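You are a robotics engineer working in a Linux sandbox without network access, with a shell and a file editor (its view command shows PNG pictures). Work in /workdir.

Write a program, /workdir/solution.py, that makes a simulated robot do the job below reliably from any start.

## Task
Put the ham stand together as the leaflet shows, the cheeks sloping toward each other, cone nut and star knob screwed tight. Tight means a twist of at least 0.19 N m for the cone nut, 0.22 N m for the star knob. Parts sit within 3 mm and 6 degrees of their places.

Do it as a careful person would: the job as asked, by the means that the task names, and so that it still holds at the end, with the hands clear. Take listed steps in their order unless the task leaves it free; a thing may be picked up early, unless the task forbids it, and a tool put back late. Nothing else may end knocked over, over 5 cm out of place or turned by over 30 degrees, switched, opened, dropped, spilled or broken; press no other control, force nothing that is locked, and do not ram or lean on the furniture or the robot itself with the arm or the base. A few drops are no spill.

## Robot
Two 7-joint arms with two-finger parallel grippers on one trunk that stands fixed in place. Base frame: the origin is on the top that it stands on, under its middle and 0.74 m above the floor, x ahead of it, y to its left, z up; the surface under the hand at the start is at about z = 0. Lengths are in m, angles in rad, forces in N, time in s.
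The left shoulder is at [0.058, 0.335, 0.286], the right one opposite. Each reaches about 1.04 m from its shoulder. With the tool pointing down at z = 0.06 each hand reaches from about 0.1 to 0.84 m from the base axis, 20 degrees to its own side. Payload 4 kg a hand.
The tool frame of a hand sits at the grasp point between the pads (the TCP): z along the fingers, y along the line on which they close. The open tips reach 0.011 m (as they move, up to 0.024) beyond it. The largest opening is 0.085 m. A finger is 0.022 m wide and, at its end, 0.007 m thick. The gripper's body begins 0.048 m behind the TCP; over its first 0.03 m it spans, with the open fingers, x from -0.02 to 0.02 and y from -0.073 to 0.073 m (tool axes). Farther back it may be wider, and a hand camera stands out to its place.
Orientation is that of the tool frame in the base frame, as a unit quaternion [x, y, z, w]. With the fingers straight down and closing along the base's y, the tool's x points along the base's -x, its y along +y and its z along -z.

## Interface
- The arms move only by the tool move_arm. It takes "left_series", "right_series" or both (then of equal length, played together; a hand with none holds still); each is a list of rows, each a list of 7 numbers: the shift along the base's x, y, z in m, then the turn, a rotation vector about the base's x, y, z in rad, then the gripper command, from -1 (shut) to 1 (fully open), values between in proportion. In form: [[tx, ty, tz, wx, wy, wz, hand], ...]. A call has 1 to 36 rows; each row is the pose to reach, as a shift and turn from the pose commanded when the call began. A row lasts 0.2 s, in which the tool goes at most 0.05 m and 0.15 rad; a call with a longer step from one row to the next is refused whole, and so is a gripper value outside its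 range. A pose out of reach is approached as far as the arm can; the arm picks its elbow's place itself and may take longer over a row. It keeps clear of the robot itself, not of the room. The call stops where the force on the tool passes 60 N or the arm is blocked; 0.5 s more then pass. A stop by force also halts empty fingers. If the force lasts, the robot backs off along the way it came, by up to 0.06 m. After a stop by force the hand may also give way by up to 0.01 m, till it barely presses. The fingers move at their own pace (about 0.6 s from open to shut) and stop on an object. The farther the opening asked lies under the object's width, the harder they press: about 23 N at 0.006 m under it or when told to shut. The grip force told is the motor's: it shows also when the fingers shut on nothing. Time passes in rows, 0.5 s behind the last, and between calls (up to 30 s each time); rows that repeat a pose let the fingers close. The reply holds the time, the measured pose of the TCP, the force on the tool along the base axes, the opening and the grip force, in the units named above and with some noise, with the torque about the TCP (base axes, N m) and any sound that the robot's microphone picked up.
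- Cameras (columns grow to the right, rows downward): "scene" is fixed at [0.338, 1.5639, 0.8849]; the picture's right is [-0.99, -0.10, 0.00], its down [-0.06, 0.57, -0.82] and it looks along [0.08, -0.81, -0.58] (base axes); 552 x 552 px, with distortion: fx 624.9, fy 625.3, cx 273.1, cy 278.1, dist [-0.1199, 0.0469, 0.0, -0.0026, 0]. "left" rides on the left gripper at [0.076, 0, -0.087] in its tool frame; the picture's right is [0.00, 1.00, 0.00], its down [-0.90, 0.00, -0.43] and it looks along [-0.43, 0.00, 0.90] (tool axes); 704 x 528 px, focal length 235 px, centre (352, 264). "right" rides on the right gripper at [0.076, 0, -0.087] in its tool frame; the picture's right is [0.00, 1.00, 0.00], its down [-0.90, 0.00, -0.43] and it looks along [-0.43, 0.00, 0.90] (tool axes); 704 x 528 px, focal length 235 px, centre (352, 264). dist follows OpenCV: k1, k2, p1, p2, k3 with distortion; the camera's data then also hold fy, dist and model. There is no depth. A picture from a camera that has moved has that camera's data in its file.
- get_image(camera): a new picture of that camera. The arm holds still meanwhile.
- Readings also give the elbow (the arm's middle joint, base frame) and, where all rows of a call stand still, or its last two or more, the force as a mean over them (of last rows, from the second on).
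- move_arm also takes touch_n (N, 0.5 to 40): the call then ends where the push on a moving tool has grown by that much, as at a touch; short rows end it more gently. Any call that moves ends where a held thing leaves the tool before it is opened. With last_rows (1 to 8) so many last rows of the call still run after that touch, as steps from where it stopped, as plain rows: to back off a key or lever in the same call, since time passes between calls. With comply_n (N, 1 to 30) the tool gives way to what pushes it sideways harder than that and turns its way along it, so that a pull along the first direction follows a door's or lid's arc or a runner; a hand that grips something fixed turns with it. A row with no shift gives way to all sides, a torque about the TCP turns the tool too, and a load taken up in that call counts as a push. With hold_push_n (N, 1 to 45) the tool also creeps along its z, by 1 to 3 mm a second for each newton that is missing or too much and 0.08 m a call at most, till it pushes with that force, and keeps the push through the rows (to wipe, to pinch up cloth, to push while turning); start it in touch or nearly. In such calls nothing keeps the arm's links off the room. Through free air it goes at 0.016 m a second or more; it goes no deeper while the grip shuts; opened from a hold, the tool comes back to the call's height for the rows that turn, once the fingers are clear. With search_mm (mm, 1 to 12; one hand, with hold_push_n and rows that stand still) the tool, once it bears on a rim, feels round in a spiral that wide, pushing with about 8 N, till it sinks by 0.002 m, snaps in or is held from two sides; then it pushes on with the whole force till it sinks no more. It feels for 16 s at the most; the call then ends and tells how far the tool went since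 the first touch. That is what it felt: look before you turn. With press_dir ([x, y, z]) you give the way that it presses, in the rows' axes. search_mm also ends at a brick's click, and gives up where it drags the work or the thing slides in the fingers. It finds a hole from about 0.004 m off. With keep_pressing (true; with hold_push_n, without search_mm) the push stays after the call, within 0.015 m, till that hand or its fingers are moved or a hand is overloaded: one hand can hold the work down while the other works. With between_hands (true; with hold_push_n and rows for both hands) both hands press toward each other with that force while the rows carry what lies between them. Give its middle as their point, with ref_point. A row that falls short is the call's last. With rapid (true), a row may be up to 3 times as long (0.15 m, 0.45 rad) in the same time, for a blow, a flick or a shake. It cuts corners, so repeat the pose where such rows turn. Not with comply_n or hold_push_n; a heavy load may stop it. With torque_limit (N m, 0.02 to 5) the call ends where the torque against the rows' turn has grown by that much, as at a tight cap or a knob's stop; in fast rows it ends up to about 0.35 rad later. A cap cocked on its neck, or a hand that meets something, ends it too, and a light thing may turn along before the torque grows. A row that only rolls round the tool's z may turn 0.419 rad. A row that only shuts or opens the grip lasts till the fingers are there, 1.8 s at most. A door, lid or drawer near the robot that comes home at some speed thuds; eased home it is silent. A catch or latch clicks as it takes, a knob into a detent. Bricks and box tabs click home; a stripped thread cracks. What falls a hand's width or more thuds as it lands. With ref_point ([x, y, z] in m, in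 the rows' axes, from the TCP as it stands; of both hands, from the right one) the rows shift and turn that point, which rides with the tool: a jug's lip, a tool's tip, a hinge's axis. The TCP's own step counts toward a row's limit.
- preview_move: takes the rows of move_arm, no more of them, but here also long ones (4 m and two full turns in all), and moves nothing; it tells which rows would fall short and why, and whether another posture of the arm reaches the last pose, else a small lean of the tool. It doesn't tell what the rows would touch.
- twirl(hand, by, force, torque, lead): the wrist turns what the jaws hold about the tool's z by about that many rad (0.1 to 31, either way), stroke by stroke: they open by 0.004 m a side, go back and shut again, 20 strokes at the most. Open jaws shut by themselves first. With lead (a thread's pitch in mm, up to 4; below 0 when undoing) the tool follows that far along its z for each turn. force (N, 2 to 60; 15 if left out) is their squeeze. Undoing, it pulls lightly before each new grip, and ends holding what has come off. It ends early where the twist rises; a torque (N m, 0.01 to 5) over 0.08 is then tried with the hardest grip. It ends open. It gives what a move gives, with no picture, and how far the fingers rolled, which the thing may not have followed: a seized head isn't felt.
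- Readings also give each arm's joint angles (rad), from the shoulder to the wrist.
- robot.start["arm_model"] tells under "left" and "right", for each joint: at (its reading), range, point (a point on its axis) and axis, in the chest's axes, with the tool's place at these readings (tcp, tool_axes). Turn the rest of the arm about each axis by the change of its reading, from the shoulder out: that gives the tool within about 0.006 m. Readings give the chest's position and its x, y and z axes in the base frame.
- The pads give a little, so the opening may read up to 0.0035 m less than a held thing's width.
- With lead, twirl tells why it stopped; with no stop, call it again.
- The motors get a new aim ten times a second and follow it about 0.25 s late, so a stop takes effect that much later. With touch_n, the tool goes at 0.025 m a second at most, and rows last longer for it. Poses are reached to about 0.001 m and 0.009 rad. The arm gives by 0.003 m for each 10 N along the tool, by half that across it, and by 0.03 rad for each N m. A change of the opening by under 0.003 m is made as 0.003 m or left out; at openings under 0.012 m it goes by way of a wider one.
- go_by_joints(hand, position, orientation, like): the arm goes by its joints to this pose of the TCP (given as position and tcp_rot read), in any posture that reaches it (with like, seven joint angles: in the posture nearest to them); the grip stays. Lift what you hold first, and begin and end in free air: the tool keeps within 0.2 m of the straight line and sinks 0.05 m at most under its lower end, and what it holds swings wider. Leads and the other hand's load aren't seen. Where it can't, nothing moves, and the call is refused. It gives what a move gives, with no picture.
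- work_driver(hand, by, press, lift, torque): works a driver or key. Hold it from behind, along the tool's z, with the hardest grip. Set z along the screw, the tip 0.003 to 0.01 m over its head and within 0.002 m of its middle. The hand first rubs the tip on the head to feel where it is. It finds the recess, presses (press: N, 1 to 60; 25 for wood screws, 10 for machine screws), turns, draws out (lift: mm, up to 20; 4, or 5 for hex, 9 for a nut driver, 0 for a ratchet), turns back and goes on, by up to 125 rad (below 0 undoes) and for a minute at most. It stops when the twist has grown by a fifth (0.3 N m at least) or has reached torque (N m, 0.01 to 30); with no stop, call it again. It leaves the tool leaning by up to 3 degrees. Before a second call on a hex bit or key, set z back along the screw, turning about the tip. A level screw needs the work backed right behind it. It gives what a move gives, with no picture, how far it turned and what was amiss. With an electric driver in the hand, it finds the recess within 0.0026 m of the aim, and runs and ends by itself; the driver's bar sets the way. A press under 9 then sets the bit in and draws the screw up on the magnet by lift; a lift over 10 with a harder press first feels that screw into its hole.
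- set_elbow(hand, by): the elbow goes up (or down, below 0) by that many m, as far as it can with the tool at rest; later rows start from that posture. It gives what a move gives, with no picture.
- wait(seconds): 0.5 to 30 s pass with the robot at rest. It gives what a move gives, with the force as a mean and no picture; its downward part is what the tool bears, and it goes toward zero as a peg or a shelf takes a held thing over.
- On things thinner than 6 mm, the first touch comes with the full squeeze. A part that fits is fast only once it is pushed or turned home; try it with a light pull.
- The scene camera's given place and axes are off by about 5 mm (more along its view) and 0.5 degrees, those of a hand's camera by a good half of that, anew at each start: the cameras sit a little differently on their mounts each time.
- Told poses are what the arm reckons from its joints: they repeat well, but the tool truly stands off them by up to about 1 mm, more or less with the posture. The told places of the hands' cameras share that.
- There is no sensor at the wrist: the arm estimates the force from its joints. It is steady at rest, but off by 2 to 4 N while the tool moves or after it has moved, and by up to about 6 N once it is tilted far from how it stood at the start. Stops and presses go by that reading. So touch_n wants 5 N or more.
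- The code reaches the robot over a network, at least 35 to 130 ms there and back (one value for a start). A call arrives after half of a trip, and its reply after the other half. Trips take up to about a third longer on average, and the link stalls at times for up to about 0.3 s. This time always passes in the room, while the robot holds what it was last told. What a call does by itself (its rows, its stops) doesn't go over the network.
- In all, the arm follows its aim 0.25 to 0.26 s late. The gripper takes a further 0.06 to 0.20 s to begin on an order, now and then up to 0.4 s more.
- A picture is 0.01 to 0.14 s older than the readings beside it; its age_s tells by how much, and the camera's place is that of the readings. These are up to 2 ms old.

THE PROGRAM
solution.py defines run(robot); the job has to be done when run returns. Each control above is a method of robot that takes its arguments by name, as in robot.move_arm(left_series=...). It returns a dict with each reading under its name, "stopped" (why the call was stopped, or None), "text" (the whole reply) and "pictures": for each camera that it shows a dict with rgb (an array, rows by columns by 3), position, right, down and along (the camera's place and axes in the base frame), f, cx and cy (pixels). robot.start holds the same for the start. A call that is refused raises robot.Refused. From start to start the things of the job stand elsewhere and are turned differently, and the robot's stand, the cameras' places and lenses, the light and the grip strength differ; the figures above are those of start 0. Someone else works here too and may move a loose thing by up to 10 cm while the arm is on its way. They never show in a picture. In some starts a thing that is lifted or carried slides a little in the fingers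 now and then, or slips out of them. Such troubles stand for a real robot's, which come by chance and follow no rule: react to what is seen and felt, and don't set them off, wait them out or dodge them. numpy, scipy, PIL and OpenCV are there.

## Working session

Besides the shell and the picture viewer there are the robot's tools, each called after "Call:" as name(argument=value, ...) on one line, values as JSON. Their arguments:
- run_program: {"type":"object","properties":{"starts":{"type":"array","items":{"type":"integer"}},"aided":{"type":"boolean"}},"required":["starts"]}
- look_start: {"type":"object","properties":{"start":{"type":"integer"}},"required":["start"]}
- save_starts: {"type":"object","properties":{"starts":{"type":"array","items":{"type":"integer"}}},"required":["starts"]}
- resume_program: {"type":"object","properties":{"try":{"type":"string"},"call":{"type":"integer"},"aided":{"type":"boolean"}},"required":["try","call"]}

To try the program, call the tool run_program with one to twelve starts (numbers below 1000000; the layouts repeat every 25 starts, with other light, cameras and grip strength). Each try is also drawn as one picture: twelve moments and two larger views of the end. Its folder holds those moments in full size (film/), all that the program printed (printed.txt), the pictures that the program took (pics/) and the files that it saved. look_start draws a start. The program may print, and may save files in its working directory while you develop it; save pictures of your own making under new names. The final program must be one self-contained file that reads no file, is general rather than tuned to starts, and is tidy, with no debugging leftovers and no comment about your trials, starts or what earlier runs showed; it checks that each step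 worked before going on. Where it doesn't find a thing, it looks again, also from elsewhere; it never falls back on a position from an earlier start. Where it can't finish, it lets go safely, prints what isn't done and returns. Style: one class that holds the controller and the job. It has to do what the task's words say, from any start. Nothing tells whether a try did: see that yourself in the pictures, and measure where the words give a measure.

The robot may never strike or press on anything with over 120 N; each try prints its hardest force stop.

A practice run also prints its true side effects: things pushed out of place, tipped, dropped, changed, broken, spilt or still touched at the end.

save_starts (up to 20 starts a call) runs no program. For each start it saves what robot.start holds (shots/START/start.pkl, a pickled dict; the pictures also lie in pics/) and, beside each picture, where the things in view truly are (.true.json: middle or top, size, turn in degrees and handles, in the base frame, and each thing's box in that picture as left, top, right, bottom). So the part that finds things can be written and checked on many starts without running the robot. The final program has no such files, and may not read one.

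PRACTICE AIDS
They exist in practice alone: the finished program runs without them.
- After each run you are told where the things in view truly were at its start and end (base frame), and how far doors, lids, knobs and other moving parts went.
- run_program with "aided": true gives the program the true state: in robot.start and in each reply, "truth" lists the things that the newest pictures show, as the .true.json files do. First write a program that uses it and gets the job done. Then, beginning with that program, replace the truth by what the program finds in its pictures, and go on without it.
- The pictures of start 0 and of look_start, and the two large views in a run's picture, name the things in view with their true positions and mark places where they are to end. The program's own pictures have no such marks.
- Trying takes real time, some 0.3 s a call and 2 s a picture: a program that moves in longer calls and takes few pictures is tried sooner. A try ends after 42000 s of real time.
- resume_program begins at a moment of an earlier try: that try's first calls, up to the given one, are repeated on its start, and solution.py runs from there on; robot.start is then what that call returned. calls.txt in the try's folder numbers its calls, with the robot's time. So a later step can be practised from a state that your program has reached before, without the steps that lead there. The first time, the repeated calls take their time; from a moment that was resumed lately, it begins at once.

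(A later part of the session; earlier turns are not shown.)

```bash
cd /workdir; cat dev/src/e_control.py dev/src/g_planning.py
```

```text
# ---------------------------------------------------------------- the controller and the job

STAND_OFF, HOVER, RELEASE, CATCH, REGRIP_COST = 0.08, 0.008, 0.009, 0.0007, 4.0
DOUBTFUL, LIKELY, PLAIN, SURE = 0.3, 0.42, 0.55, 0.7
FLAT, LYING = (0.004, 0.004, 0.00003, 0.001, 0.001, 0.05), (0.004, 0.004, 0.002, 0.01, 0.01, 0.05)
LOOSE = (0.004, 0.004, 0.004, 0.05, 0.05, 0.05)
NUDGED, UPSET = (0.006, 0.006, 0.006, 0.03, 0.03, 0.1), (0.008, 0.008, 0.01, 0.25, 0.25, 0.2)
GRIPPED, SLIDING = (0.003, 0.001, 0.003, 0.02, 0.05, 0.02), (0.01, 0.0005, 0.01, 0.02, 0.3, 0.02)
SLIPPING = (0.015, 0.0005, 0.03, 0.02, 0.3, 0.02)


class HamStand:
    """Finds the parts of the ham stand and puts them together as the leaflet shows."""

    def __init__(self, robot):
        self.robot, self.state = robot, robot.start
        chest = np.array(robot.start["chest position"])
        self.shoulders = {hand: chest + np.array(robot.start["arm_model"][hand]["point"][0]) * (1, 1, 0)
                          for hand in HANDS}
        self.jaws = {hand: FULL_OPENING for hand in HANDS}
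        self.loads = {hand: None for hand in HANDS}
        self.mounts = {camera: np.eye(4) for camera in HANDS + ("scene",)}
        self.calibrated, self.working, self.threads, self.pushes = set(), None, {}, 0
        self.things, self.built, self.tried_grips = {}, {}, []
        self.unseen = [obstacle(np.eye(4), hulls([box(3000, 3000, (0, 270))]))]
        self.chance = np.random.default_rng(0)

    # ------------------------------------------------------------ readings and plain moves

    @staticmethod
    def require(condition, trouble):
        if not condition:
            raise RuntimeError(trouble)

    def order(self, control, **arguments):
        self.state = {**self.state, **getattr(self.robot, control)(**arguments)}
        return self.state["stopped"]

    def tool(self, hand):
        return pose(self.state[hand + "_position"], Rotation.from_quat(self.state[hand + "_tcp_rot"]).as_rotvec())

    def opening(self, hand):
        return self.state[hand + "_gripper_width"]

    def force(self, hand):
        return np.array(self.state[hand + "_wrist_force"])

    def rows(self, hand, moves, **options):
        """One call of move_arm; moves are shifts and turns from where the hand stands."""
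        command = 2 * self.jaws[hand] / FULL_OPENING - 1
        series = [[*map(float, move), float(command)] for move in moves]
        stopped = self.order("move_arm", **{hand + "_series": series}, **options)
        load = self.loads[hand]
        if load:
            load.thing.place = self.tool(hand) @ load.place
            if self.opening(hand) < 0.0012 or "left the tool" in (stopped or ""):
                self.loads[hand] = None
                load.thing.place[2, 3] -= lowest(load.thing.kind, load.thing.place)
                raise RuntimeError(f"the {load.thing.name} slipped out of the fingers")
            if self.opening(hand) < load.width - 0.006:
                load.thing.place[2, 3] -= 0.03
                load.width, load.place = self.opening(hand), inverse(self.tool(hand)) @ load.thing.place
                raise RuntimeError(f"the {load.thing.name} has slid down and hangs by a thinner part")
        return stopped

    def play(self, hand, tools, rest=0, **options):
        """Runs the tool through poses, and lets it rest at the last one for some rows."""
        tools = np.vstack([tools, *[tools[-1:]] * rest])
        for leg in np.array_split(tools, len(tools) // 36 + 1):
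            start = self.tool(hand)
            if stopped := self.rows(hand, np.hstack([leg[:, :3, 3] - start[:3, 3], turn_between(start, leg)]), **options):
                return stopped
        return None

    def glide(self, hand, goal, step=0.015, rest=0, **options):
        """Moves the tool straight to a pose nearby."""
        start = self.tool(hand)
        return self.play(hand, paced([start, *straight(start, goal)], step), rest, **options)

    def nudge(self, hand, shift, step=0.005, rest=0, **options):
        """Shifts the pose that was last commanded, which under load is not quite the one that is read."""
        count = min(int(length(shift) / step) + 1, 30)
        moves = [np.append(shift * row / count, (0, 0, 0)) for row in range(1, count + 1)]
        return self.rows(hand, moves + moves[-1:] * rest, **options)

    def set_jaws(self, hand, opening):
        self.jaws[hand] = float(np.clip(opening, 0, FULL_OPENING))
        self.rows(hand, np.zeros((2, 6)))

    # ------------------------------------------------------------ moving through the room

    def arm_solids(self, hand):
        shoulder, tool = self.shoulders[hand], self.tool(hand)
        joints = [shoulder * (1, 1, 0), shoulder, np.array(self.state[hand + "_elbow"]),
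                  *carry(tool, np.outer((-WRIST_TO_TCP, -0.05), Z))]
        limbs = [np.vstack([ball(size) + end / MM for end in ends])
                 for size, ends in zip((60, 65, 60, 100), zip(joints, joints[1:]))]
        return hulls(limbs + [carry(tool, box(50, 150, (-60, 25)) * MM) / MM])

    def obstacles(self, hand, without=()):
        """What an arm has to keep clear of: the mast, the other arm unless that will make way, and the known things."""
        other, carried = HANDS[hand == "left"], [load.thing.name for load in self.loads.values() if load]
        arm = (pose(self.shoulders[other] * (1, 1, 0)), COLUMN) if other == self.working else (np.eye(4), self.arm_solids(other))
        return [obstacle(np.eye(4), MAST), obstacle(*arm)] + [
            obstacle(thing.place, thing.kind.bulk) for thing in self.things.values()
            if thing.name not in (*without, *carried)]

    def room(self, hand, tools, balls, obstacles):
        """For each tool pose, the least gap that the hand and its arm keep, and the slack of the arm's joints."""
        shoulder = self.shoulders[hand]
        arm = posture(shoulder, tools)
        hand_gaps = clearance(carry(tools, balls[:, :3]), balls[:, 3],
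                              obstacles + self.unseen + [obstacle(pose(shoulder * (1, 1, 0)), COLUMN)])
        return np.minimum(hand_gaps, clearance(*limb_balls(shoulder, arm.elbow, arm.wrist), obstacles)), arm.slack

    def body(self, hand):
        """The hand and what it carries, as balls in the tool's frame."""
        load = self.loads[hand]
        balls = hand_balls(self.opening(hand))
        if load:
            points = carry(load.place, load.thing.kind.outline)
            balls = np.vstack([balls, np.column_stack([points, np.zeros(len(points))])])
        return balls

    def route(self, hand, goal):
        """The cheapest clear path to a tool pose: high with an empty hand, low with a load that might fall."""
        shoulder, start = self.shoulders[hand], self.tool(hand)
        first, last = to_polar(shoulder, start), to_polar(shoulder, goal)
        balls, obstacles = self.body(hand), self.obstacles(hand)
        end_gaps, end_slack = self.room(hand, np.array([start, goal]), balls, obstacles)
        best, least, patience = None, np.inf, 400
        for count, stations in enumerate(detours(first, last, self.chance)):
            if count > patience:
                break
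            polar = polar_path(stations)
            tools, along = from_polar(shoulder, polar), np.append(0, np.cumsum(polar_span(np.diff(polar, axis=0))))
            to_ends = np.array([along, along[-1] - along])
            needed = (end_slack[:, None].clip(None, 0) - 0.02 + 3 * to_ends).min(axis=0).clip(None, 0)
            if along[-1] > least or (posture(shoulder, tools).slack < needed).any():
                continue
            gaps = self.room(hand, tools, balls, obstacles)[0]
            wanted = (end_gaps[:, None] - 0.003 + 0.15 * to_ends).min(axis=0).clip(None, 0.02)
            if (gaps < wanted.clip(None, 0.005)).any():
                continue
            lack = (wanted - gaps).max().clip(0)
            low = (carry(tools, balls[:, :3])[..., 2] - balls[:, 3]).min(axis=1)
            fall = (low.max() - max(0.08, low[0], low[-1])).clip(0) if self.loads[hand] else 0
            sideways = length(np.diff(tools[:, :2, 3], axis=0))
            height_cost = 6 * (low - 0.06).clip(0) if self.loads[hand] else 25 * (0.22 - low).clip(0)
            cost = along[-1] + 200 * lack + 10 * fall + sideways @ (height_cost + 100 * (0.05 - gaps))[1:]
            if cost < least:
                best, least = tools, cost
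                patience = 200 if fall > 0.03 else 60 if lack else 12
        return best

    def raise_elbow(self, hand):
        """Brings the elbow back up, where the paths were planned for it."""
        if length(posture(self.shoulders[hand], self.tool(hand)).elbow - self.state[hand + "_elbow"]) > 0.05:
            self.order("set_elbow", hand=hand, by=0.3)

    def unwind(self, hand):
        """Brings an arm whose joints have wound up back into its plain posture, high above the work."""
        angles, shoulder = self.state[hand + "_joint angles"], self.shoulders[hand]
        if max(abs(angles[2]), abs(angles[4]) - 0.8) > 1.6:
            self.glide(hand, pose(max(0.42 - self.tool(hand)[2, 3], 0) * Z) @ self.tool(hand), 0.03)
            bearing = heading(self.tool(hand)[:3, 3] - shoulder)
            tool = from_polar(shoulder, np.array([[bearing, 0.42, 0.45, 0, 0, 0]]))[0]
            self.order("go_by_joints", hand=hand, position=tool[:3, 3].tolist(),
                       orientation=Rotation.from_matrix(tool[:3, :3]).as_quat().tolist(),
                       like=[float(bearing if hand == "right" else -bearing), 0.3, 0, 1.3, 0, 1.5, 0])

    def travel(self, hand, goal):
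        """Takes the hand through free air to a pose and lets it settle there. Tells whether it arrived."""
        for _ in range(4):
            self.raise_elbow(hand)
            self.unwind(hand)
            path = self.route(hand, goal)
            if path is None:
                return False
            path = paced(path, 0.03 if self.loads[hand] else 0.04)
            for leg in np.array_split(path, len(path) // 16 + 1):
                if self.play(hand, leg) or apart(self.tool(hand), leg[-1]) > 0.006:
                    break
                self.raise_elbow(hand)
            if apart(self.tool(hand), goal) < 0.006:
                self.play(hand, goal[None], rest=1)
                return True
        return False

    def wake(self, hand):
        """Lifts a hand from where it starts, and rolls its wrist away from the end of its range."""
        tool = self.tool(hand)
        self.glide(hand, pose(max(0.36 - tool[2, 3], 0) * Z) @ tool, 0.03)
        roll = self.state[hand + "_joint angles"][6] * (1 if hand == "left" else -1)
        self.glide(hand, self.tool(hand) @ spin(np.clip(roll, -1.5, 1.5) - roll), 0.04)

    def park(self, hand):
        """Puts an idle hand out of the way, high up at its own side."""
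        shoulder, side = self.shoulders[hand], 1 if hand == "left" else -1
        return any(self.travel(hand, from_polar(shoulder, np.array([[side * bearing, 0.42, 0.42, 0, 0, 0]]))[0])
                   for bearing in (1.3, 0.9, 0.5))

    # ------------------------------------------------------------ choosing grips

    def strain(self, hand, thing, tools, openings):
        """What it costs to have the hand open round a thing at these poses; infinite where it can't be."""
        costs, obstacles = np.full(tools.shape[:-2], np.inf), self.obstacles(hand, [thing.name])
        within = (tools[..., 2, 3] - 0.1 * tools[..., 2, 2] > 0.05) & (posture(self.shoulders[hand], tools).slack > 0)
        for opening in np.unique(openings):
            able = np.flatnonzero(within & np.equal(openings, opening))
            for batch in np.array_split(able, len(able) // 1000 + 1):
                poses = tools.reshape(-1, 4, 4)[batch]
                gaps, slack = self.room(hand, np.stack([poses, poses @ pose(-STAND_OFF * Z)]), hand_balls(opening), obstacles)
                strain = 2 * (1 - slack).clip(0) ** 2 + 150 * (0.008 - gaps).clip(0) + 0.5 * (hand != self.working)
                costs.flat[batch] = np.where((gaps > 0.0003) & (slack > 0), strain, np.inf).max(axis=0)
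        for tried in self.tried_grips:
            near = length(tools[..., :3, 3] - tried[:3, 3]) < 0.02
            costs[near] += 1.5 * (dot(tools[near][:, :3, 1:3], tried[:3, 1:3]).sum(axis=1) > 1.98)
        return costs

    def grip_costs(self, hand, thing, grips, places, putting=False):
        """For each place, look-alike turn and grip of a thing, the cost of taking it there or of putting it there."""
        tools = np.array([grip.held if putting else grip.tool for grip in grips])
        tools = pose(0.004 * putting * Z) @ places[..., None, None, :, :] @ thing.kind.twins[:, None] @ tools
        costs = self.strain(hand, thing, tools, [grip.width + RELEASE if putting else grip.opening for grip in grips])
        # A camera that hangs under the hand faces the thing squarely, and can't see it tip in the fingers.
        return costs + 8 * putting * (-tools[..., 2, 0]).clip(0)

    def seat(self, step):
        """Where a step's part belongs. The seat stands upright, whatever play its parent has."""
        seat = self.things[step.parent].place @ step.seat
        return righted(seat, seat[:3, 2], carry(seat, step.mouth[None])[0])

    def seat_costs(self, hand, thing, grips, step):
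        """For each look-alike turn and grip of a thing, the cost of seating it."""
        seats = np.array([pose(height * Z) @ self.seat(step) for height in (-0.002, step.travel + HOVER)])
        return self.grip_costs(hand, thing, grips, seats, True).max(axis=0) + [grip.cost for grip in grips]

    def free_spots(self, thing):
        """Places on the table with room round them, between the parts, where a thing can be set down."""
        others = [other for other in self.things.values() if other is not thing]
        corners = np.array([other.place[:2, 3] for other in self.things.values()] + [(0.3, 0)])
        spots = np.reshape(np.meshgrid(np.arange(0.2, 0.75, 0.03), np.arange(-0.7, 0.7, 0.03), 0.02), (3, -1)).T
        edges = ConvexHull(corners).equations
        spots = spots[(spots[:, :2] @ edges[:, :2].T + edges[:, 2]).max(axis=1) < 0]
        gaps = np.min([clearance(spots[:, None] + Z, 0, [obstacle(pose(Z) @ other.place, other.kind.bulk)], 0.12)
                       for other in others], axis=0)
        reach = np.min([np.abs(length(spots - shoulder * (1, 1, 0)) - 0.48) for shoulder in self.shoulders.values()], axis=0)
        merit, chosen = gaps - 0.2 * reach, []
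        while len(chosen) < 6 and np.isfinite(merit).any():
            chosen.append(spots[merit.argmax()] * (1, 1, 0))
            merit[length(spots - spots[merit.argmax()]) < 0.08] = -np.inf
        return np.array(chosen)

    def stops(self, thing, step):
        """Poses in which a thing can lie on free spots, the cost of getting it from each one to its seat,
        and for each hand and grip the cost of going by way of the best stop."""
        kind, turns = thing.kind, spin(np.arange(12) * np.pi / 6)
        stops = np.array([pose(spot) @ turn @ rest for spot in self.free_spots(thing) for rest in kind.rests
                          for turn in turns[:1 if kind.round and abs(rest[2, 2]) > 0.99 else 12]])
        corners = carry(stops, kind.outline[::len(kind.outline) // 60 + 1]) + 0.02 * Z
        stops = stops[clearance(corners, 0, self.obstacles(self.working, [thing.name])) > 0.01]
        puts, takes = (np.array([self.grip_costs(hand, thing, kind.grips, stops, putting).min(axis=1) for hand in HANDS])
                       for putting in (True, False))
        onward = seats = np.array([self.seat_costs(hand, thing, kind.grips, step).min(axis=0) for hand in HANDS])
        for _ in range(3):
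            rest = REGRIP_COST + (takes + onward[:, None]).min(axis=(0, 2))
            by_stop = (puts + rest[:, None]).min(axis=1, initial=np.inf) + [0.3 * grip.cost for grip in kind.grips]
            onward = np.minimum(seats, by_stop)
        return stops, rest, by_stop

    def rough_grips(self, thing):
        """Grips with the jaws level, for a thing that leans or is hard to reach. They only serve to move it."""
        lean, bearing, roll = np.reshape(np.meshgrid(np.arange(6) * 0.25, np.arange(12) * np.pi / 6,
                                                     np.arange(24) * np.pi / 12), (3, -1))
        axes = spin(bearing) @ spin(lean, Y) @ spin(roll - bearing) @ spin(np.pi, X)
        axes = axes[np.abs(axes[:, 2, 1]) < 0.3]
        found = []
        for heart, back in itertools.product(carry(thing.place, thing.kind.hearts), (0.012, 0.018)):
            tools = inverse(thing.place) @ pose(heart) @ axes
            local = carry(inverse(tools), thing.kind.outline)
            between = (np.abs(local[..., 0]) < 0.016) & (local[..., 2] < 0.03 - back)
            low, high = (np.where(between, side * local[..., 1], 0).max(axis=1) for side in (-1, 1))
            palm = (np.abs(local[..., 0]) < 0.06) & (np.abs(local[..., 1]) < 0.05) & (local[..., 2] < -0.035 - back)
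            for index in np.flatnonzero((low + high < 0.076) & (low + high > 0.008) & ~palm.any(axis=1)):
                tool, width = tools[index] @ pose((0, (high - low)[index] / 2, -back)), (low + high)[index].round(3)
                found.append(Record(tool=tool, held=tool, width=width, opening=min(width.round(2) + 0.014, FULL_OPENING),
                                    cost=3 * REGRIP_COST + 60 * width + 100 * back))
        return found

    def plan(self, thing, step):
        """The best hand and grip for a thing: to take it straight to its seat, or else to a stop on the table."""
        grips = thing.kind.grips
        picks = np.array([self.grip_costs(hand, thing, grips, thing.place) for hand in HANDS])
        onward = np.array([self.seat_costs(hand, thing, grips, step).min(axis=0) for hand in HANDS])
        direct = np.isfinite(onward)
        if (picks + onward[:, None]).min() > REGRIP_COST:
            by_stop = self.stops(thing, step)[2]
            direct, onward = onward < by_stop, np.minimum(onward, by_stop)
        costs = picks + onward[:, None]
        if not np.isfinite(costs.min()) and (rough := self.rough_grips(thing)):
            grips, direct = rough, np.zeros((2, len(rough)), bool)
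            tools = thing.place @ np.array([grip.tool for grip in grips])
            costs = np.array([[self.strain(hand, thing, tools, [grip.opening for grip in grips])] for hand in HANDS])
            costs += [grip.cost for grip in grips]
        hand, twin, grip = np.unravel_index(costs.argmin(), costs.shape)
        return Record(cost=costs.min(), hand=HANDS[hand], twin=thing.kind.twins[twin], grip=grips[grip],
                      direct=direct[hand, grip])

    def plan_from_above(self, thing, step, judge):
        """The best hand and pose for the open fingers round a screwed part, upright if that can be.

        judge gives the costs of poses all round the part, from those poses and their strains.
        """
        grip, height, options = thing.kind.grips[0], max((thing.place - self.seat(step))[2, 3], 0), []
        upright = self.seat(step) @ folds(24) @ grip.tool
        pads = pose(carry(upright[0], (fingertip(grip.width) - 0.006) * Z[None])[0])
        for hand, lean in itertools.product(HANDS, np.radians([0, 2, 4, 5, 6, 7, 8, 9, 10, 12])):
            across = np.cross(unit((pads[:3, 3] - self.shoulders[hand]) * (1, 1, 0)), Z)
            tools = pads @ spin(lean, across) @ inverse(pads) @ upright
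            costs = judge(tools, self.strain(hand, thing, tools, grip.opening)) + 30 * lean
            options.append(Record(cost=costs.min(), hand=hand, grip=grip, height=height,
                                  tool=pose(height * Z) @ tools[costs.argmin()]))
        return min(options, key=lambda option: option.cost)

    def plan_turning(self, thing, step):
        """The best hand and pose for turning a screwed part, with room for a whole stroke."""
        return self.plan_from_above(thing, step, lambda _, strains: ndimage.maximum_filter1d(strains, 11, mode="wrap"))
```

```bash
cd /workdir; cat dev/src/f_finding.py
```

```text
    # ------------------------------------------------------------ looking

    def view_from(self, camera):
        """A camera's newest picture as a view, which knows what the robot hides in it."""
        view = make_view(self.state["pictures"][camera])
        view.mount, view.aim = self.mounts[camera], None
        view.screens = [(np.eye(4), MAST, 0)] + [(np.eye(4), self.arm_solids(hand), 0) for hand in HANDS if hand != camera]
        view.held = {load.thing.name: load.thing.place for load in self.loads.values() if load}
        if camera in HANDS:
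            view.screens += [(self.tool(camera), hand_screens(self.opening(camera)), 0.7 * MM),
                             (pose(self.shoulders[camera] * (1, 1, 0)), COLUMN, 0)]
        return view

    def look(self, camera):
        self.order("get_image", camera=camera)
        return self.view_from(camera)

    def among(self, views, thing, searching=False):
        """Views in which the other known things hide what stands behind them, and a look-alike hides itself too."""
        found = []
        for view in views:
            others = [(view.held.get(other.name, other.place), other.kind.model,
                       0.006 if thing and other.kind is thing.kind else 0.0005)
                      for other in self.things.values() if other is not thing]
            found.append(Record(**{**vars(view), "screens": view.screens + others}))
            if searching:
                found[-1].depth = depth_map(found[-1])
                if not view.cues:
                    read_cues(view)
        return found

    def viewpoints(self, hand, point, distance):
        """Tool poses from which the hand's camera faces a point, and what each one costs."""
        lean, bearing, roll, farther = np.reshape(np.meshgrid(
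            (0, 0.3, 0.6), np.arange(8) * np.pi / 4, np.arange(12) * np.pi / 6, (1, 1.2, 1.5, 2)), (4, -1))
        tools = spin(bearing) @ spin(lean, Y) @ spin(roll - bearing) @ spin(np.pi, X)
        eyes = tools @ CAMERA
        tools[:, :3, 3] = point - distance * farther[:, None] * eyes[:, :3, 2] - eyes[:, :3, 3]
        gaps, slack = self.room(hand, tools, self.body(hand), self.obstacles(hand))
        costs = np.where((gaps > 0.025) & (slack > 0.1), 4 * (farther - 1) + 1 - slack.clip(None, 1), np.inf)
        others = [(thing.place, thing.kind.bulk, 0.01) for thing in self.things.values()
                  if length((middle_of(thing.kind, thing.place) - point)[:2]) > 0.03]
        costs += 3 * hidden((tools @ CAMERA)[:, :3, 3], point + 0.02 * Z, others)
        return tools, costs + 0.15 * length(turn_between(self.tool(hand), tools))

    def view_of(self, hand, point, distance, earlier=(), steep=1.0):
        """Takes the camera to face a point, if it can from above, and unlike earlier views."""
        tools, costs = self.viewpoints(hand, point, distance)
        eyes = tools @ CAMERA
        costs += 3 * steep * eyes[:, 2, 2]
        alike = [view.told for view in earlier if view.aim is not None and length(view.aim - point) < 0.1]
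        if alike:
            costs -= np.min([4 * length(eyes[:, :3, 2] - told[:3, 2]).clip(0, 0.6)
                             + 0.3 * length(turn_between(told, eyes)) for told in alike], axis=0)
        for choice in np.argsort(costs)[:4]:
            if np.isfinite(costs[choice]) and self.travel(hand, tools[choice]):
                break
        view = self.look(hand)
        view.aim = point
        return view

    def least_seen(self, views, centre, radius):
        """The spot on the table, about a centre, that is most worth another look."""
        spots = centre * (1, 1, 0) + radius * np.reshape(np.mgrid[-1:1:25j, -1:1:25j, 0:1], (3, -1)).T
        spots += np.outer(self.ground(spots) + 0.02, Z)
        need = np.exp(-2 * (length((spots - centre)[:, :2]) / radius) ** 2) * (spots[:, 0] > -0.1)
        need *= clearance(spots[:, None], 0, [obstacle(thing.place, thing.kind.bulk) for thing in self.things.values()]) > 0
        for view in self.among(views, None):
            local = carry(inverse(eye_of(view)), spots)
            shown = project(view, local)[1] & ~hidden(spots, eye_of(view)[:3, 3], view.screens)
            need *= np.exp(-view.focal * shown / length(local) / 400)
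        need = ndimage.gaussian_filter(need.reshape(25, 25), 1.5).ravel()
        for view in views:
            if view.aim is not None:
                need *= length(spots - view.aim).clip(0, 0.15)
        return spots[need.argmax()]

    def calibrate(self, views):
        """Finds how a camera sits on its hand, from views of the board taken from several sides."""
        board, mount, found = self.things["board"], views[0].mount, []
        level = pose(board.place[:3, 3] * (1, 1, 0), heading(board.place[:3, 0]) * Z)
        for shift in MM * np.vstack([(0, 0, 0), ring(5, 0, 5), ring(10, 0, 7)]):
            mount[:] = np.eye(4)
            place, support = fit(board.kind.model, pose(shift) @ level, self.among(views, board),
                                 (0.01, 0.01, 0.001, 0, 0, 0.05), reaches=(14, 10, 8, 6, 4, 3, 2, 2, 2, 2), calibrate=True)
            found.append((support, place, mount.copy()))
            if support > 0.78:
                break
        _, place, mount[:] = max(found, key=lambda each: each[0])
        self.note(board, settle(board.kind, variants(board.kind, place[None]), self.among(views, board, True), LYING)[0])

    def take_turn(self, hand):
        """Makes a hand the working one. On its first turn it calibrates its camera."""
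        if hand != self.working:
            self.require(self.park(HANDS[hand == "left"]), "the idle hand can't make way")
            self.working = hand
        if hand not in self.calibrated:
            views = []
            for _ in range(6):
                views.append(self.view_of(hand, self.things["board"].place[:3, 3] + 0.04 * Z, 0.25, views, 0))
            self.calibrate(views)
            self.calibrated.add(hand)

    def nearer_hand(self, point):
        return min(HANDS, key=lambda hand: length((point - self.shoulders[hand])[:2]) - 0.3 * (hand == self.working))

    # ------------------------------------------------------------ finding things

    def note(self, thing, place):
        """Notes where a thing is, which is never below the table; what has been built goes along with the board."""
        place = pose(-min(lowest(thing.kind, place), 0) * Z) @ place
        if thing.kind.name == "board":
            for part in self.built.values():
                part.place = place @ inverse(thing.place) @ part.place
        thing.place = place
        self.things[thing.name] = thing

    def ground(self, spots):
        """How high a part would lie at these spots: on the table, the board, a block or the stand's arm."""
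        heights = np.zeros(len(spots))
        for thing in self.things.values():
            if thing.name in ("board", "block", "holder") or thing is self.built.get("arm"):
                corner, frame = thing.kind.model.solids[0].max(axis=0), thing.place
                over = (np.abs((spots - frame[:3, 3])[:, :2] @ frame[:2, :2]) < corner[:2]).all(axis=1)
                heights[over] = np.maximum(heights[over], frame[2, 3] + corner[2])
        return heights

    def scatter(self, kind, spots, tumbled):
        """Guesses of how a thing lies at these spots: on one of its sides, or if it has tumbled, leaning on something."""
        count, chance = len(spots), self.chance
        rests = chance.integers(len(kind.rests), size=count)
        places = spin(chance.uniform(0, 2 * np.pi, count)) @ kind.rests[rests]
        heights = self.ground(spots) * bool(kind.grips)
        heights -= kind.tenon * ((heights > 0) & (rests == 0) & (chance.uniform(size=count) < 0.7))
        if tumbled:
            places = pose(turn=chance.normal(size=(count, 3)) * 0.35) @ places
            low = carry(places, kind.outline[::len(kind.outline) // 40 + 1])[..., 2].min(axis=1)
            heights = chance.uniform(0, heights + 0.01) - low
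        return pose(spots + np.outer(heights, Z)) @ places

    def seek(self, thing, views, centre, radius, tumbled=False):
        """The place within a radius at which the views show a thing best, and the merit of that place."""
        kind, views, chance = thing.kind, self.among(views, thing, True), self.chance
        count, size = int(3000 + 50000 * radius), 0.004 + 0.1 * min(kind.radius, 0.12)
        spots = centre * (1, 1, 0) + radius * np.sqrt(chance.uniform(size=(count, 1))) * (
            spin(chance.uniform(0, 2 * np.pi, count))[:, :3, 0])
        spots = np.vstack([centre * (1, 1, 0), spots[on_table(spots, kind.radius + 0.03, views) | (self.ground(spots) > 0)]])
        spots = spots[np.argsort(-likeness(kind, self.scatter(kind, spots, tumbled), views, 2 * size, 12))]
        spots = spots[np.sort(np.unique((spots / size).round(), axis=0, return_index=True)[1])[:500]]
        spots = np.resize(spots, (10000, 3)) + chance.normal(size=(10000, 3)) * (size, size, 0)
        places = climb(kind, self.scatter(kind, spots, tumbled), views, np.array([1, 1, *[tumbled] * 3, 1]), chance)
        return settle(kind, variants(kind, places), views, LOOSE if tumbled else LYING)

    def survey(self):
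        """Finds the board, then the other things round it, from above anything that may stand on the table."""
        board, middle = Record(name="board", kind=KINDS["board"]), np.array([0.45, 0, 0])
        views = [self.view_from(camera) for camera in self.state["pictures"]]
        for hand in HANDS:
            self.wake(hand)
        for _ in range(8):
            place, merit = self.seek(board, views, middle, 0.8)
            if merit > LIKELY:
                break
            spot = self.least_seen(views, middle, 0.7)
            views.append(self.view_of(self.nearer_hand(spot), spot, 0.42, views))
        self.require(merit > LIKELY, "the board was not found")
        self.note(board, place)
        hand = self.nearer_hand(place[:3, 3])
        self.park(HANDS[hand == "left"])
        self.working = hand

        missing = [Record(name=name, kind=KINDS[name]) for name in ("leaflet", "block", "holder")]
        missing += [Record(name=step.name, kind=step.kind) for step in sorted(STEPS, key=lambda step: -step.kind.radius)]
        views = []
        while missing and len(views) < 18:
            for _ in range(3 if views else 6):
                views.append(self.view_of(hand, self.least_seen(views, board.place[:3, 3], 0.55), 0.4, views))
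            self.calibrate(views)
            for thing in missing:
                place, merit = self.seek(thing, views, board.place[:3, 3], 0.6 if thing.name == "leaflet" else 0.8)
                if merit > LIKELY:
                    self.note(thing, place)
                    self.track(thing, views)
            missing = [thing for thing in missing if thing.name not in self.things]
        lost = [thing.name for thing in missing if thing.kind.grips]
        self.require(not lost, "not found: " + ", ".join(lost))
        self.unseen = []

    def track(self, thing, views):
        """Corrects a thing's place from some views. Tells whether they confirm it."""
        raised = thing.name == "board" or thing.kind.grips and self.ground(middle_of(thing.kind, thing.place)[None])[0]
        flat = None if raised else laid_flat(thing.kind, thing.place)
        place, freedom = (thing.place, LYING) if flat is None else (flat, FLAT)
        views, found = self.among(views, thing), []
        for shift in MM * np.vstack([(0, 0, 0), ring(3.5, 0, 5), ring(7, 0, 7)]):
            fitted, support = fit(thing.kind.model, pose(shift) @ place, views, freedom)
            found.append((support - 10 * length((fitted - place)[:3, 3]), fitted))
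            if found[-1][0] > 0.62:
                break
        support, place = max(found, key=lambda each: each[0])
        if support > LIKELY:
            self.note(thing, place)
        return support > LIKELY

    def regain(self, thing, views, spread, freedom, pivot, earlier=()):
        """The best place for a thing that may have slid or turned a little about a pivot, and its merit."""
        kind, views, guess = thing.kind, self.among(views, thing, True), thing.place
        for share in (1, 0.6, 0.3, 0.15):
            slips = self.chance.normal(size=(1500, 6)) * np.linspace(0, share, 1500)[:, None] ** 0.5 * spread
            twists = kind.round * share * self.chance.uniform(-0.55, 0.55, 1500)
            tried = pivot @ pose(slips[:, :3], slips[:, 3:]) @ inverse(pivot) @ guess @ spin(twists)
            guess = tried[likeness(kind, tried, views, 0.003 * share).argmax()]
        turned = pivot @ pose(turn=np.outer((0.35, -0.35), spread[3:])) @ inverse(pivot) @ thing.place
        return settle(kind, [thing.place, *earlier, guess, *turned], views, freedom, pivot, [thing.place, *earlier])

    def search(self, thing, views, radius):
        """The best place for a thing and its merit: about where it was, or else upset or moved by up to a radius."""
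        centre = middle_of(thing.kind, thing.place)
        place, merit = self.regain(thing, views, NUDGED, LYING, pose(centre))
        ways = [lambda: self.seek(thing, views, centre, radius)]
        if thing.kind.grips:
            ways += [lambda: self.regain(thing, views, UPSET, LOOSE, pose(centre)),
                     lambda: self.seek(thing, views, centre, radius, True)]
        for way in ways:
            if merit < SURE:
                other, its_merit = way()
                its_merit -= 0.06 * length(upper_side(thing.kind, other) - Z)
                if its_merit > merit + 0.03:
                    place, merit = other, its_merit
        return place, merit

    def locate(self, thing):
        """Looks closely at a thing, and if it is not where it should be, further and further round. Returns the close views."""
        kind, views = thing.kind, []
        centre = aim = middle_of(kind, thing.place)
        reach = 0.12 + kind.radius
        self.unseen = [obstacle(pose(centre * (1, 1, 0)), hulls([lathe((reach / MM, 0), (reach / MM, kind.height / MM))]))]
        try:
            for radius in np.linspace(0.12, 0.75, 10):
                target = self.least_seen(views, centre, radius) if aim is None else aim
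                hand = self.nearer_hand(target)
                self.take_turn(hand)
                if not self.loads[hand]:
                    self.set_jaws(hand, FULL_OPENING)
                for _ in range(1 if aim is None else 2):
                    views.append(self.view_of(hand, target, 0.3 if aim is None else 0.17 + 0.8 * kind.radius, views))
                place, merit = self.search(thing, views, radius)
                middle = middle_of(kind, place)
                close = aim is not None and length((middle - aim)[:2]) < 0.05
                if merit > LIKELY and close:
                    self.note(thing, place)
                    self.track(thing, views[-2:])
                    return views[-2:]
                aim = middle if merit > 0.7 * LIKELY and not close else None
            raise LookupError(f"the {thing.name} was not found")
        finally:
            self.unseen = []
```

```bash
cd /workdir; cat dev/src/h_job.py
```

```text
    # ------------------------------------------------------------ taking and putting down

    def pick(self, thing, plan):
        """Takes a thing and lifts it clear."""
        hand, grip = plan.hand, plan.grip
        self.require(np.isfinite(plan.cost), f"no hand can get at the {thing.name}")
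        self.take_turn(hand)
        self.threads.pop(thing.name, None)
        thing.place = expected = thing.place @ plan.twin
        self.tried_grips.append(expected @ grip.tool)
        self.set_jaws(hand, max(grip.opening, 0.06))
        self.require(self.travel(hand, expected @ grip.tool @ pose(-STAND_OFF * Z)), f"the {thing.name} is out of reach")
        seen = self.track(thing, [self.look(hand)])
        shift, turn, _ = misfit(thing.kind, thing.place, expected)
        self.require(seen and length(shift) < 0.012 and turn < 0.2, f"the {thing.name} is not where it was seen")
        tool = thing.place @ grip.tool
        self.set_jaws(hand, grip.opening)
        self.glide(hand, tool @ pose(-0.06 * Z))
        self.require(not self.glide(hand, tool, touch_n=10), f"the way to the {thing.name} is blocked")
        self.set_jaws(hand, 0)
        self.require(abs(self.opening(hand) - grip.width) < 0.005 or grip.cost > REGRIP_COST, f"the grip missed the {thing.name}")
        self.loads[hand] = Record(thing=thing, width=self.opening(hand) + 0.001, place=inverse(grip.held), grip=grip)
        self.glide(hand, pose(0.045 * Z) @ tool, 0.008, rest=1)

    def measure_load(self, hand):
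        """Measures how the thing lies in the fingers now. Returns the view."""
        load, view = self.loads[hand], self.look(hand)
        as_taken = self.tool(hand) @ inverse(load.grip.held)
        place, merit = self.regain(load.thing, [view], SLIDING, GRIPPED, self.tool(hand), [as_taken])
        if merit < LIKELY:
            other, its_merit = self.regain(load.thing, [view], SLIPPING, GRIPPED, self.tool(hand))
            if its_merit > merit + 0.08:
                place, merit = other, its_merit
        self.require(merit > DOUBTFUL, f"the {load.thing.name} can't be made out in the fingers")
        load.place, load.thing.place = inverse(self.tool(hand)) @ place, place
        view.held[load.thing.name] = place
        return view

    def grip_now(self, hand):
        load = self.loads[hand]
        return Record(held=inverse(load.place), width=load.width, cost=0.0)

    def handiest(self, hand, places, costs):
        """Among places for the carried thing, the one that is cheapest when the way there is counted too."""
        self.require(np.isfinite(costs).any(), f"there is no way to put the {self.loads[hand].thing.name} there")
        best = np.argsort(costs)[:24]
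        tools = (self.tool(hand), *places[best] @ inverse(self.loads[hand].place))
        polar = np.array([to_polar(self.shoulders[hand], tool) for tool in tools])
        return best[np.argmin(costs[best] + 0.5 * polar_span(polar[1:] - polar[0]))]

    def let_go(self, hand):
        """Opens the fingers a little and draws the hand back along them."""
        self.loads[hand] = None
        self.set_jaws(hand, max(self.jaws[hand], self.opening(hand) + RELEASE))
        self.glide(hand, self.tool(hand) @ pose(-STAND_OFF * Z), 0.01, rest=1)

    def lower(self, hand, depth):
        """Lets the hand sink till what it carries touches. Tells whether it did."""
        return bool(self.nudge(hand, -depth * Z, 0.002, touch_n=6))

    def set_down(self, hand, step):
        """Lays the carried thing on the table: in the way that is best for the next grip, or else tipped on to another side."""
        load, thing = self.loads[hand], self.loads[hand].thing
        stops, rest, _ = self.stops(thing, step)
        rest = rest.clip(None, 70) - rest.min(initial=70)
        for tip, cost in ((0.6, 30), (-0.6, 30), (0, 35)):
            tipped = spin(tip, self.tool(hand)[:3, 0]) @ pose(-middle_of(thing.kind, thing.place)) @ thing.place
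            tipped = pose(-lowest(thing.kind, tipped) * Z) @ tipped
            others = [pose(spot) @ turn @ tipped for spot in self.free_spots(thing) for turn in folds(12)]
            stops, rest = np.vstack([stops, others]), np.append(rest, np.full(len(others), cost))
        costs = self.grip_costs(hand, thing, [self.grip_now(hand)], stops, True)[..., 0] + rest[:, None]
        stops = (stops[:, None] @ thing.kind.twins).reshape(-1, 4, 4)
        stop = stops[self.handiest(hand, stops, costs.ravel())]
        hover = pose(0.03 * Z) @ stop
        self.require(self.travel(hand, hover @ inverse(load.place)), "the way to a free spot is blocked")
        with contextlib.suppress(RuntimeError):
            self.measure_load(hand)
        if apart(thing.place, hover) > 0.005:
            self.travel(hand, hover @ inverse(load.place))
        self.lower(hand, lowest(thing.kind, thing.place) + 0.025)
        self.let_go(hand)

    # ------------------------------------------------------------ putting parts together

    def vantage(self, hand, tool, mouth):
        """A pose beside the given one, from which the camera sees the mouth of a seat past the carried thing."""
        load = self.loads[hand]
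        shifts = MM * lathe((0, 25), (20, 20), (40, 20), (60, 20), count=8)
        tools = pose(shifts) @ tool
        gaps, slack = self.room(hand, tools, self.body(hand), self.obstacles(hand))
        covered = [hidden(mouth + MM * lathe((10, 0), (22, 0), count=12), (each @ CAMERA)[:3, 3],
                          [(each @ load.place, load.thing.kind.model, 0.002), (each, hand_screens(load.width), 0.002)]).mean()
                   for each in tools]
        return tools[np.argmin(covered + 6 * length(shifts) + 2 * (gaps < 0.006) + 2 * (slack < 0.05))]

    def line_up(self, hand, step):
        """Brings the carried thing right over its seat, after seeing both in one picture. Returns the seat."""
        load, thing, parent = self.loads[hand], self.loads[hand].thing, self.things[step.parent]
        lift = pose((step.travel + HOVER) * Z)
        for _ in range(4):
            costs = self.seat_costs(hand, thing, [self.grip_now(hand)], step)[:, 0]
            twin = thing.kind.twins[self.handiest(hand, self.seat(step) @ thing.kind.twins, costs)]
            planned = lift @ self.seat(step) @ twin @ inverse(load.place)
            self.require(self.travel(hand, self.vantage(hand, planned, carry(self.seat(step), step.mouth[None]))),
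                         f"the {thing.name} can't be carried to its place")
            self.require(self.track(parent, [self.measure_load(hand)]), f"the {parent.name} is not where it was")
            seat, measured = self.seat(step) @ twin, load.place
            seat = seat @ spin(thing.kind.round * turn_between(seat, thing.place)[2])
            if apart(lift @ seat @ inverse(measured), planned) < 0.008:
                self.glide(hand, lift @ seat @ inverse(measured), 0.008, rest=1)
                self.measure_load(hand)
                if length(load.place[:3, 3] - measured[:3, 3]) < 0.002:
                    load.place = measured
                    return seat
        raise RuntimeError(f"the {thing.name} doesn't stay still in the fingers")

    def tap(self, hand, seat, spot):
        """Lowers the carried thing till it touches, at a spot beside its seat. Returns where it came to rest."""
        load = self.loads[hand]
        height = (load.thing.place - seat)[2, 3]
        self.glide(hand, pose(spot + height * Z) @ seat @ inverse(load.place), rest=1)
        aside = (load.thing.place - seat)[:3, 3] * (1, 1, 0)
        self.lower(hand, height + 0.005)
        return aside, (load.thing.place - seat)[2, 3]

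    def feel_in(self, hand, step, seat):
        """Taps the carried thing down where its seat most likely is, then beside that, till it goes in.

        The jaws centre a thing between them, so the doubt is greatest along their faces.
        """
        grid = MM * np.reshape(np.mgrid[-4:4:25j, -7:7:43j, 0:1], (3, -1)).T
        jaws = spin(heading(self.tool(hand)[:3, 1]))
        spots, belief = carry(jaws, grid), 1 / (1 + length(grid / (0.0013, 0.0019, 1)) ** 2) ** 2
        catches = np.exp(-(length(grid[:, None] - grid) / CATCH) ** 4)
        misses, drop = [], 0.0015 if step.thread else 0.004
        for count in range(24):
            beside = step.thread and not count
            aside, height = self.tap(hand, seat, 0.007 * jaws[:3, 0] if beside else spots[np.argmax(catches @ belief)])
            if not beside and (height < step.rim - 0.008 or misses and height < np.median(misses) - drop):
                return
            self.require(count or height < step.travel + 0.007, f"the {step.name} touches something above its seat")
            misses.append(height)
            belief *= 1 - 0.9 * np.exp(-(length(spots - aside) / CATCH) ** 4)
            self.nudge(hand, max(0.005, step.rim + 0.002 - height) * Z)
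        raise RuntimeError(f"the {step.name} doesn't go in")

    def insert(self, hand, step):
        """Puts the carried thing into its seat and lets go once it is seen there.

        A screwed part is let go as soon as it has dropped on to its thread: lifted again, it would take its bolt along.
        """
        thing = self.loads[hand].thing
        seat = self.line_up(hand, step)
        self.feel_in(hand, step, seat)
        if step.thread:
            self.threads[step.name] = "started"
        else:
            if (thing.place - seat)[2, 3] > 0.002:
                self.nudge(hand, -((thing.place - seat)[2, 3] + 0.004) * Z, 0.001, touch_n=12)
            with contextlib.suppress(RuntimeError):
                self.measure_load(hand)
            shift, turn = misfit(thing.kind, thing.place, seat)[:2]
            self.require(length(shift[:2]) < 0.008 and turn < 0.25 and shift[2] < step.rim - 0.004,
                         f"the {thing.name} did not go in")
        self.let_go(hand)

    def reach_round(self, thing, step, plan):
        """Brings the open fingers down round a screwed part."""
        hand, parent = plan.hand, self.things[step.parent]
        tool = inverse(parent.place) @ plan.tool
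        self.require(np.isfinite(plan.cost), f"no hand can get at the {thing.name}")
        self.take_turn(hand)
        self.set_jaws(hand, 0.06)
        self.require(self.travel(hand, parent.place @ tool @ pose(-0.05 * Z)), f"the {thing.name} is out of reach")
        self.require(self.track(parent, [self.look(hand)]), f"the {parent.name} is not where it was")
        self.set_jaws(hand, plan.grip.opening)
        self.require(not self.glide(hand, parent.place @ tool, touch_n=10), f"the way to the {thing.name} is blocked")

    def tighten(self, thing, step, plan):
        """Grips a screwed part from above and turns it till the twist has risen."""
        self.reach_round(thing, step, plan)
        self.threads[step.name] = "started"
        self.threads[step.name] = "tight" if self.twirl(plan.hand, step.thread, plan.height) else "turned in vain"
        self.let_go(plan.hand)

    def twirl(self, hand, thread, height):
        """Screws what is between the fingers down by its height. Tells whether the twist rose well over what makes it tight.

        A rise counts once it is felt again, or once the fingers have rolled for more than the thread's length.
        """
        start, rolled, rises, least = self.tool(hand)[:3, 3], 0.0, 0, thread.tight + 0.04
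        for call in range(11):
            self.order("twirl", hand=hand, by=8, lead=thread.pitch, force=60 if rises else 20,
                       torque=thread.firm if call < 9 else least)
            self.jaws[hand] = self.opening(hand)
            self.require(self.opening(hand) > 0.02, "the fingers came off the part")
            slipped = re.search(r"at about ([\d.]+) N m", self.state["text"])
            rises += "rose to the torque" in self.state["text"] or bool(slipped and float(slipped[1]) >= least)
            rolled += self.state["fingers rolled"]
            if rises + (rolled > 45) >= 2:
                return True
            sunk = min(height, thread.pitch * MM * rolled / (2 * np.pi))
            self.nudge(hand, start - sunk * Z - self.tool(hand)[:3, 3], rest=1)
        return False

    def lean(self):
        """Measures how far the star knob stands from the spot right over the post's socket."""
        board, knob = self.things["board"], self.things[KNOB.name]
        views = self.locate(knob)
        self.require(self.track(board, views) and self.track(knob, views), "the post's lean can't be made out")
        return length((knob.place - board.place @ POST.seat)[:2, 3])

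    def push_post(self):
        """With one finger on the star knob, pushes the post away from the hoof rest as far as it goes, and eases off slowly."""
        board, knob = self.things["board"], self.things[KNOB.name]
        away = board.place[:3, 0]
        plan = self.plan_from_above(knob, KNOB, lambda tools, strains: strains + 20 * (1 - np.abs(tools[:, :3, 1] @ away)))
        self.reach_round(knob, KNOB, plan)
        back = (board.place @ POST.seat - self.seat(KNOB))[:3, 3] * (1, 1, 0)
        middle = pose(back) @ self.tool(plan.hand)
        self.nudge(plan.hand, back + ((plan.grip.opening - plan.grip.width) / 2 + 0.009) * away, 0.001, touch_n=6)
        self.glide(plan.hand, middle, 0.001, rest=1)
        self.glide(plan.hand, middle @ pose(-STAND_OFF * Z), 0.01)
        for step in STEPS[-3:]:
            self.things[step.name].place = pose(back) @ self.things[step.name].place

    def straighten(self):
        """The hoof rest's weight tips the post in the play of its socket; with its tenon on the far wall it stands upright."""
        while self.pushes < 4:
            self.pushes += 1
            self.push_post()
            if self.lean() < 0.0025:
                return
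        print("The post may still lean in its socket.")

    # ------------------------------------------------------------ the job

    def inspect(self, thing, step):
        """Finds a thing. Tells whether it is in line with its seat, and whether it is down in that too."""
        parent, views = self.things[step.parent], self.locate(thing)
        if length(misfit(thing.kind, thing.place, self.seat(step))[0]) < 0.04 and not self.track(parent, views):
            self.locate(parent)
        shift, turn, twin = misfit(thing.kind, thing.place, self.seat(step))
        thing.place = thing.place @ inverse(twin)
        leeway = 2.5 if step.thread or step.name in self.built else 1
        in_line = length(shift[:2]) < 0.003 * leeway and turn < 0.1 * leeway and shift[2] < step.rim + 0.003
        return in_line, in_line and shift[2] < (0.0045 if step.name in self.built else 0.0027)

    def review(self, doubted=()):
        """Looks over the work, and finds anew what is doubted and whatever is no longer where it was."""
        board = self.things["board"]
        self.set_jaws(self.working, FULL_OPENING)
        view = self.view_of(self.working, board.place[:3, 3], 0.42)

        def gone(thing, least):
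            views = self.among([view], thing, True)
            return thing.name in doubted or likeness(thing.kind, thing.place[None], views, 0.002, benefit=1) < least

        if gone(board, 0.8):
            self.locate(board)
        for step in STEPS:
            if gone(self.things[step.name], PLAIN) and not self.inspect(self.things[step.name], step)[1]:
                self.built.pop(step.name, None)

    def recover(self, step):
        """Frees the working hand after a trouble: it lays down what it carries and draws back."""
        hand = self.working
        with contextlib.suppress(RuntimeError):
            if self.loads[hand]:
                self.glide(hand, pose(0.04 * Z) @ self.tool(hand), 0.008, rest=1)
                with contextlib.suppress(RuntimeError):
                    self.measure_load(hand)
                return self.set_down(hand, step)
        with contextlib.suppress(RuntimeError):
            if self.loads[hand]:
                self.lower(hand, 0.3)
        self.let_go(hand)

    def shift(self, thing, step, plan):
        """Moves a thing to a free spot on the table."""
        self.pick(thing, plan)
        with contextlib.suppress(RuntimeError):
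            self.measure_load(plan.hand)
        self.set_down(plan.hand, step)

    def clear_way(self, thing, step, planner):
        """Moves aside the loose part that keeps the hands from a thing."""
        loose = [other for other in STEPS if other is not step and other.name not in self.built]
        for other in sorted(loose, key=lambda other: length((self.things[other.name].place - thing.place)[:2, 3]))[:3]:
            blocker = self.things.pop(other.name)
            helps = np.isfinite(planner(thing, step).cost)
            self.things[other.name] = blocker
            if helps:
                self.locate(blocker)
                self.shift(blocker, other, self.plan(blocker, other))
                return self.locate(blocker)
        raise RuntimeError(f"no hand can get at the {thing.name}")

    def advance(self, step):
        """Looks how far a step has got, and does what comes next in it."""
        thing = self.things[step.name]
        in_line, down = self.inspect(thing, step)
        if down and (not step.thread or self.threads.get(step.name) == "tight"):
            if step is STEPS[-1]:
                self.straighten()
            seat = self.seat(step)
            thing.place = seat @ spin(thing.kind.round * turn_between(seat, thing.place)[2])
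            self.built[step.name] = thing
            return self.review()
        on_thread = step.thread and (down or in_line and self.threads.get(step.name) != "turned in vain")
        planner = self.plan_turning if on_thread else self.plan
        plan = planner(thing, step)
        if not np.isfinite(plan.cost):
            self.clear_way(thing, step, planner)
        elif on_thread:
            self.tighten(thing, step, plan)
        elif plan.direct:
            self.pick(thing, plan)
            self.measure_load(plan.hand)
            self.insert(plan.hand, step)
        else:
            self.shift(thing, step, plan)

    def assemble(self):
        """Works at the first step of the leaflet that is not done, till all are."""
        troubles = (RuntimeError, LookupError, self.robot.Refused)
        tries = {step.name: 18 for step in STEPS}
        while step := next((step for step in STEPS if step.name not in self.built), None):
            self.require(tries[step.name] > 0, f"the {step.name} could not be put in its place")
            tries[step.name] -= 1
            try:
                self.advance(step)
            except troubles as trouble:
                print(f"{step.name}: {trouble}; trying again")
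                tries[step.name] -= 6 * isinstance(trouble, LookupError)
                with contextlib.suppress(*troubles):
                    self.recover(step)
                    self.review(("board", step.parent))

    def work(self):
        try:
            self.survey()
            self.assemble()
        except (RuntimeError, LookupError, self.robot.Refused) as trouble:
            print(f"Stopped: {trouble}")
        for hand in HANDS:
            with contextlib.suppress(RuntimeError, self.robot.Refused):
                self.park(hand)
        missing = [step.name for step in STEPS if step.name not in self.built]
        print("Not done: " + ", ".join(missing) if missing else "The ham stand is put together.")


def run(robot):
    HamStand(robot).work()
```

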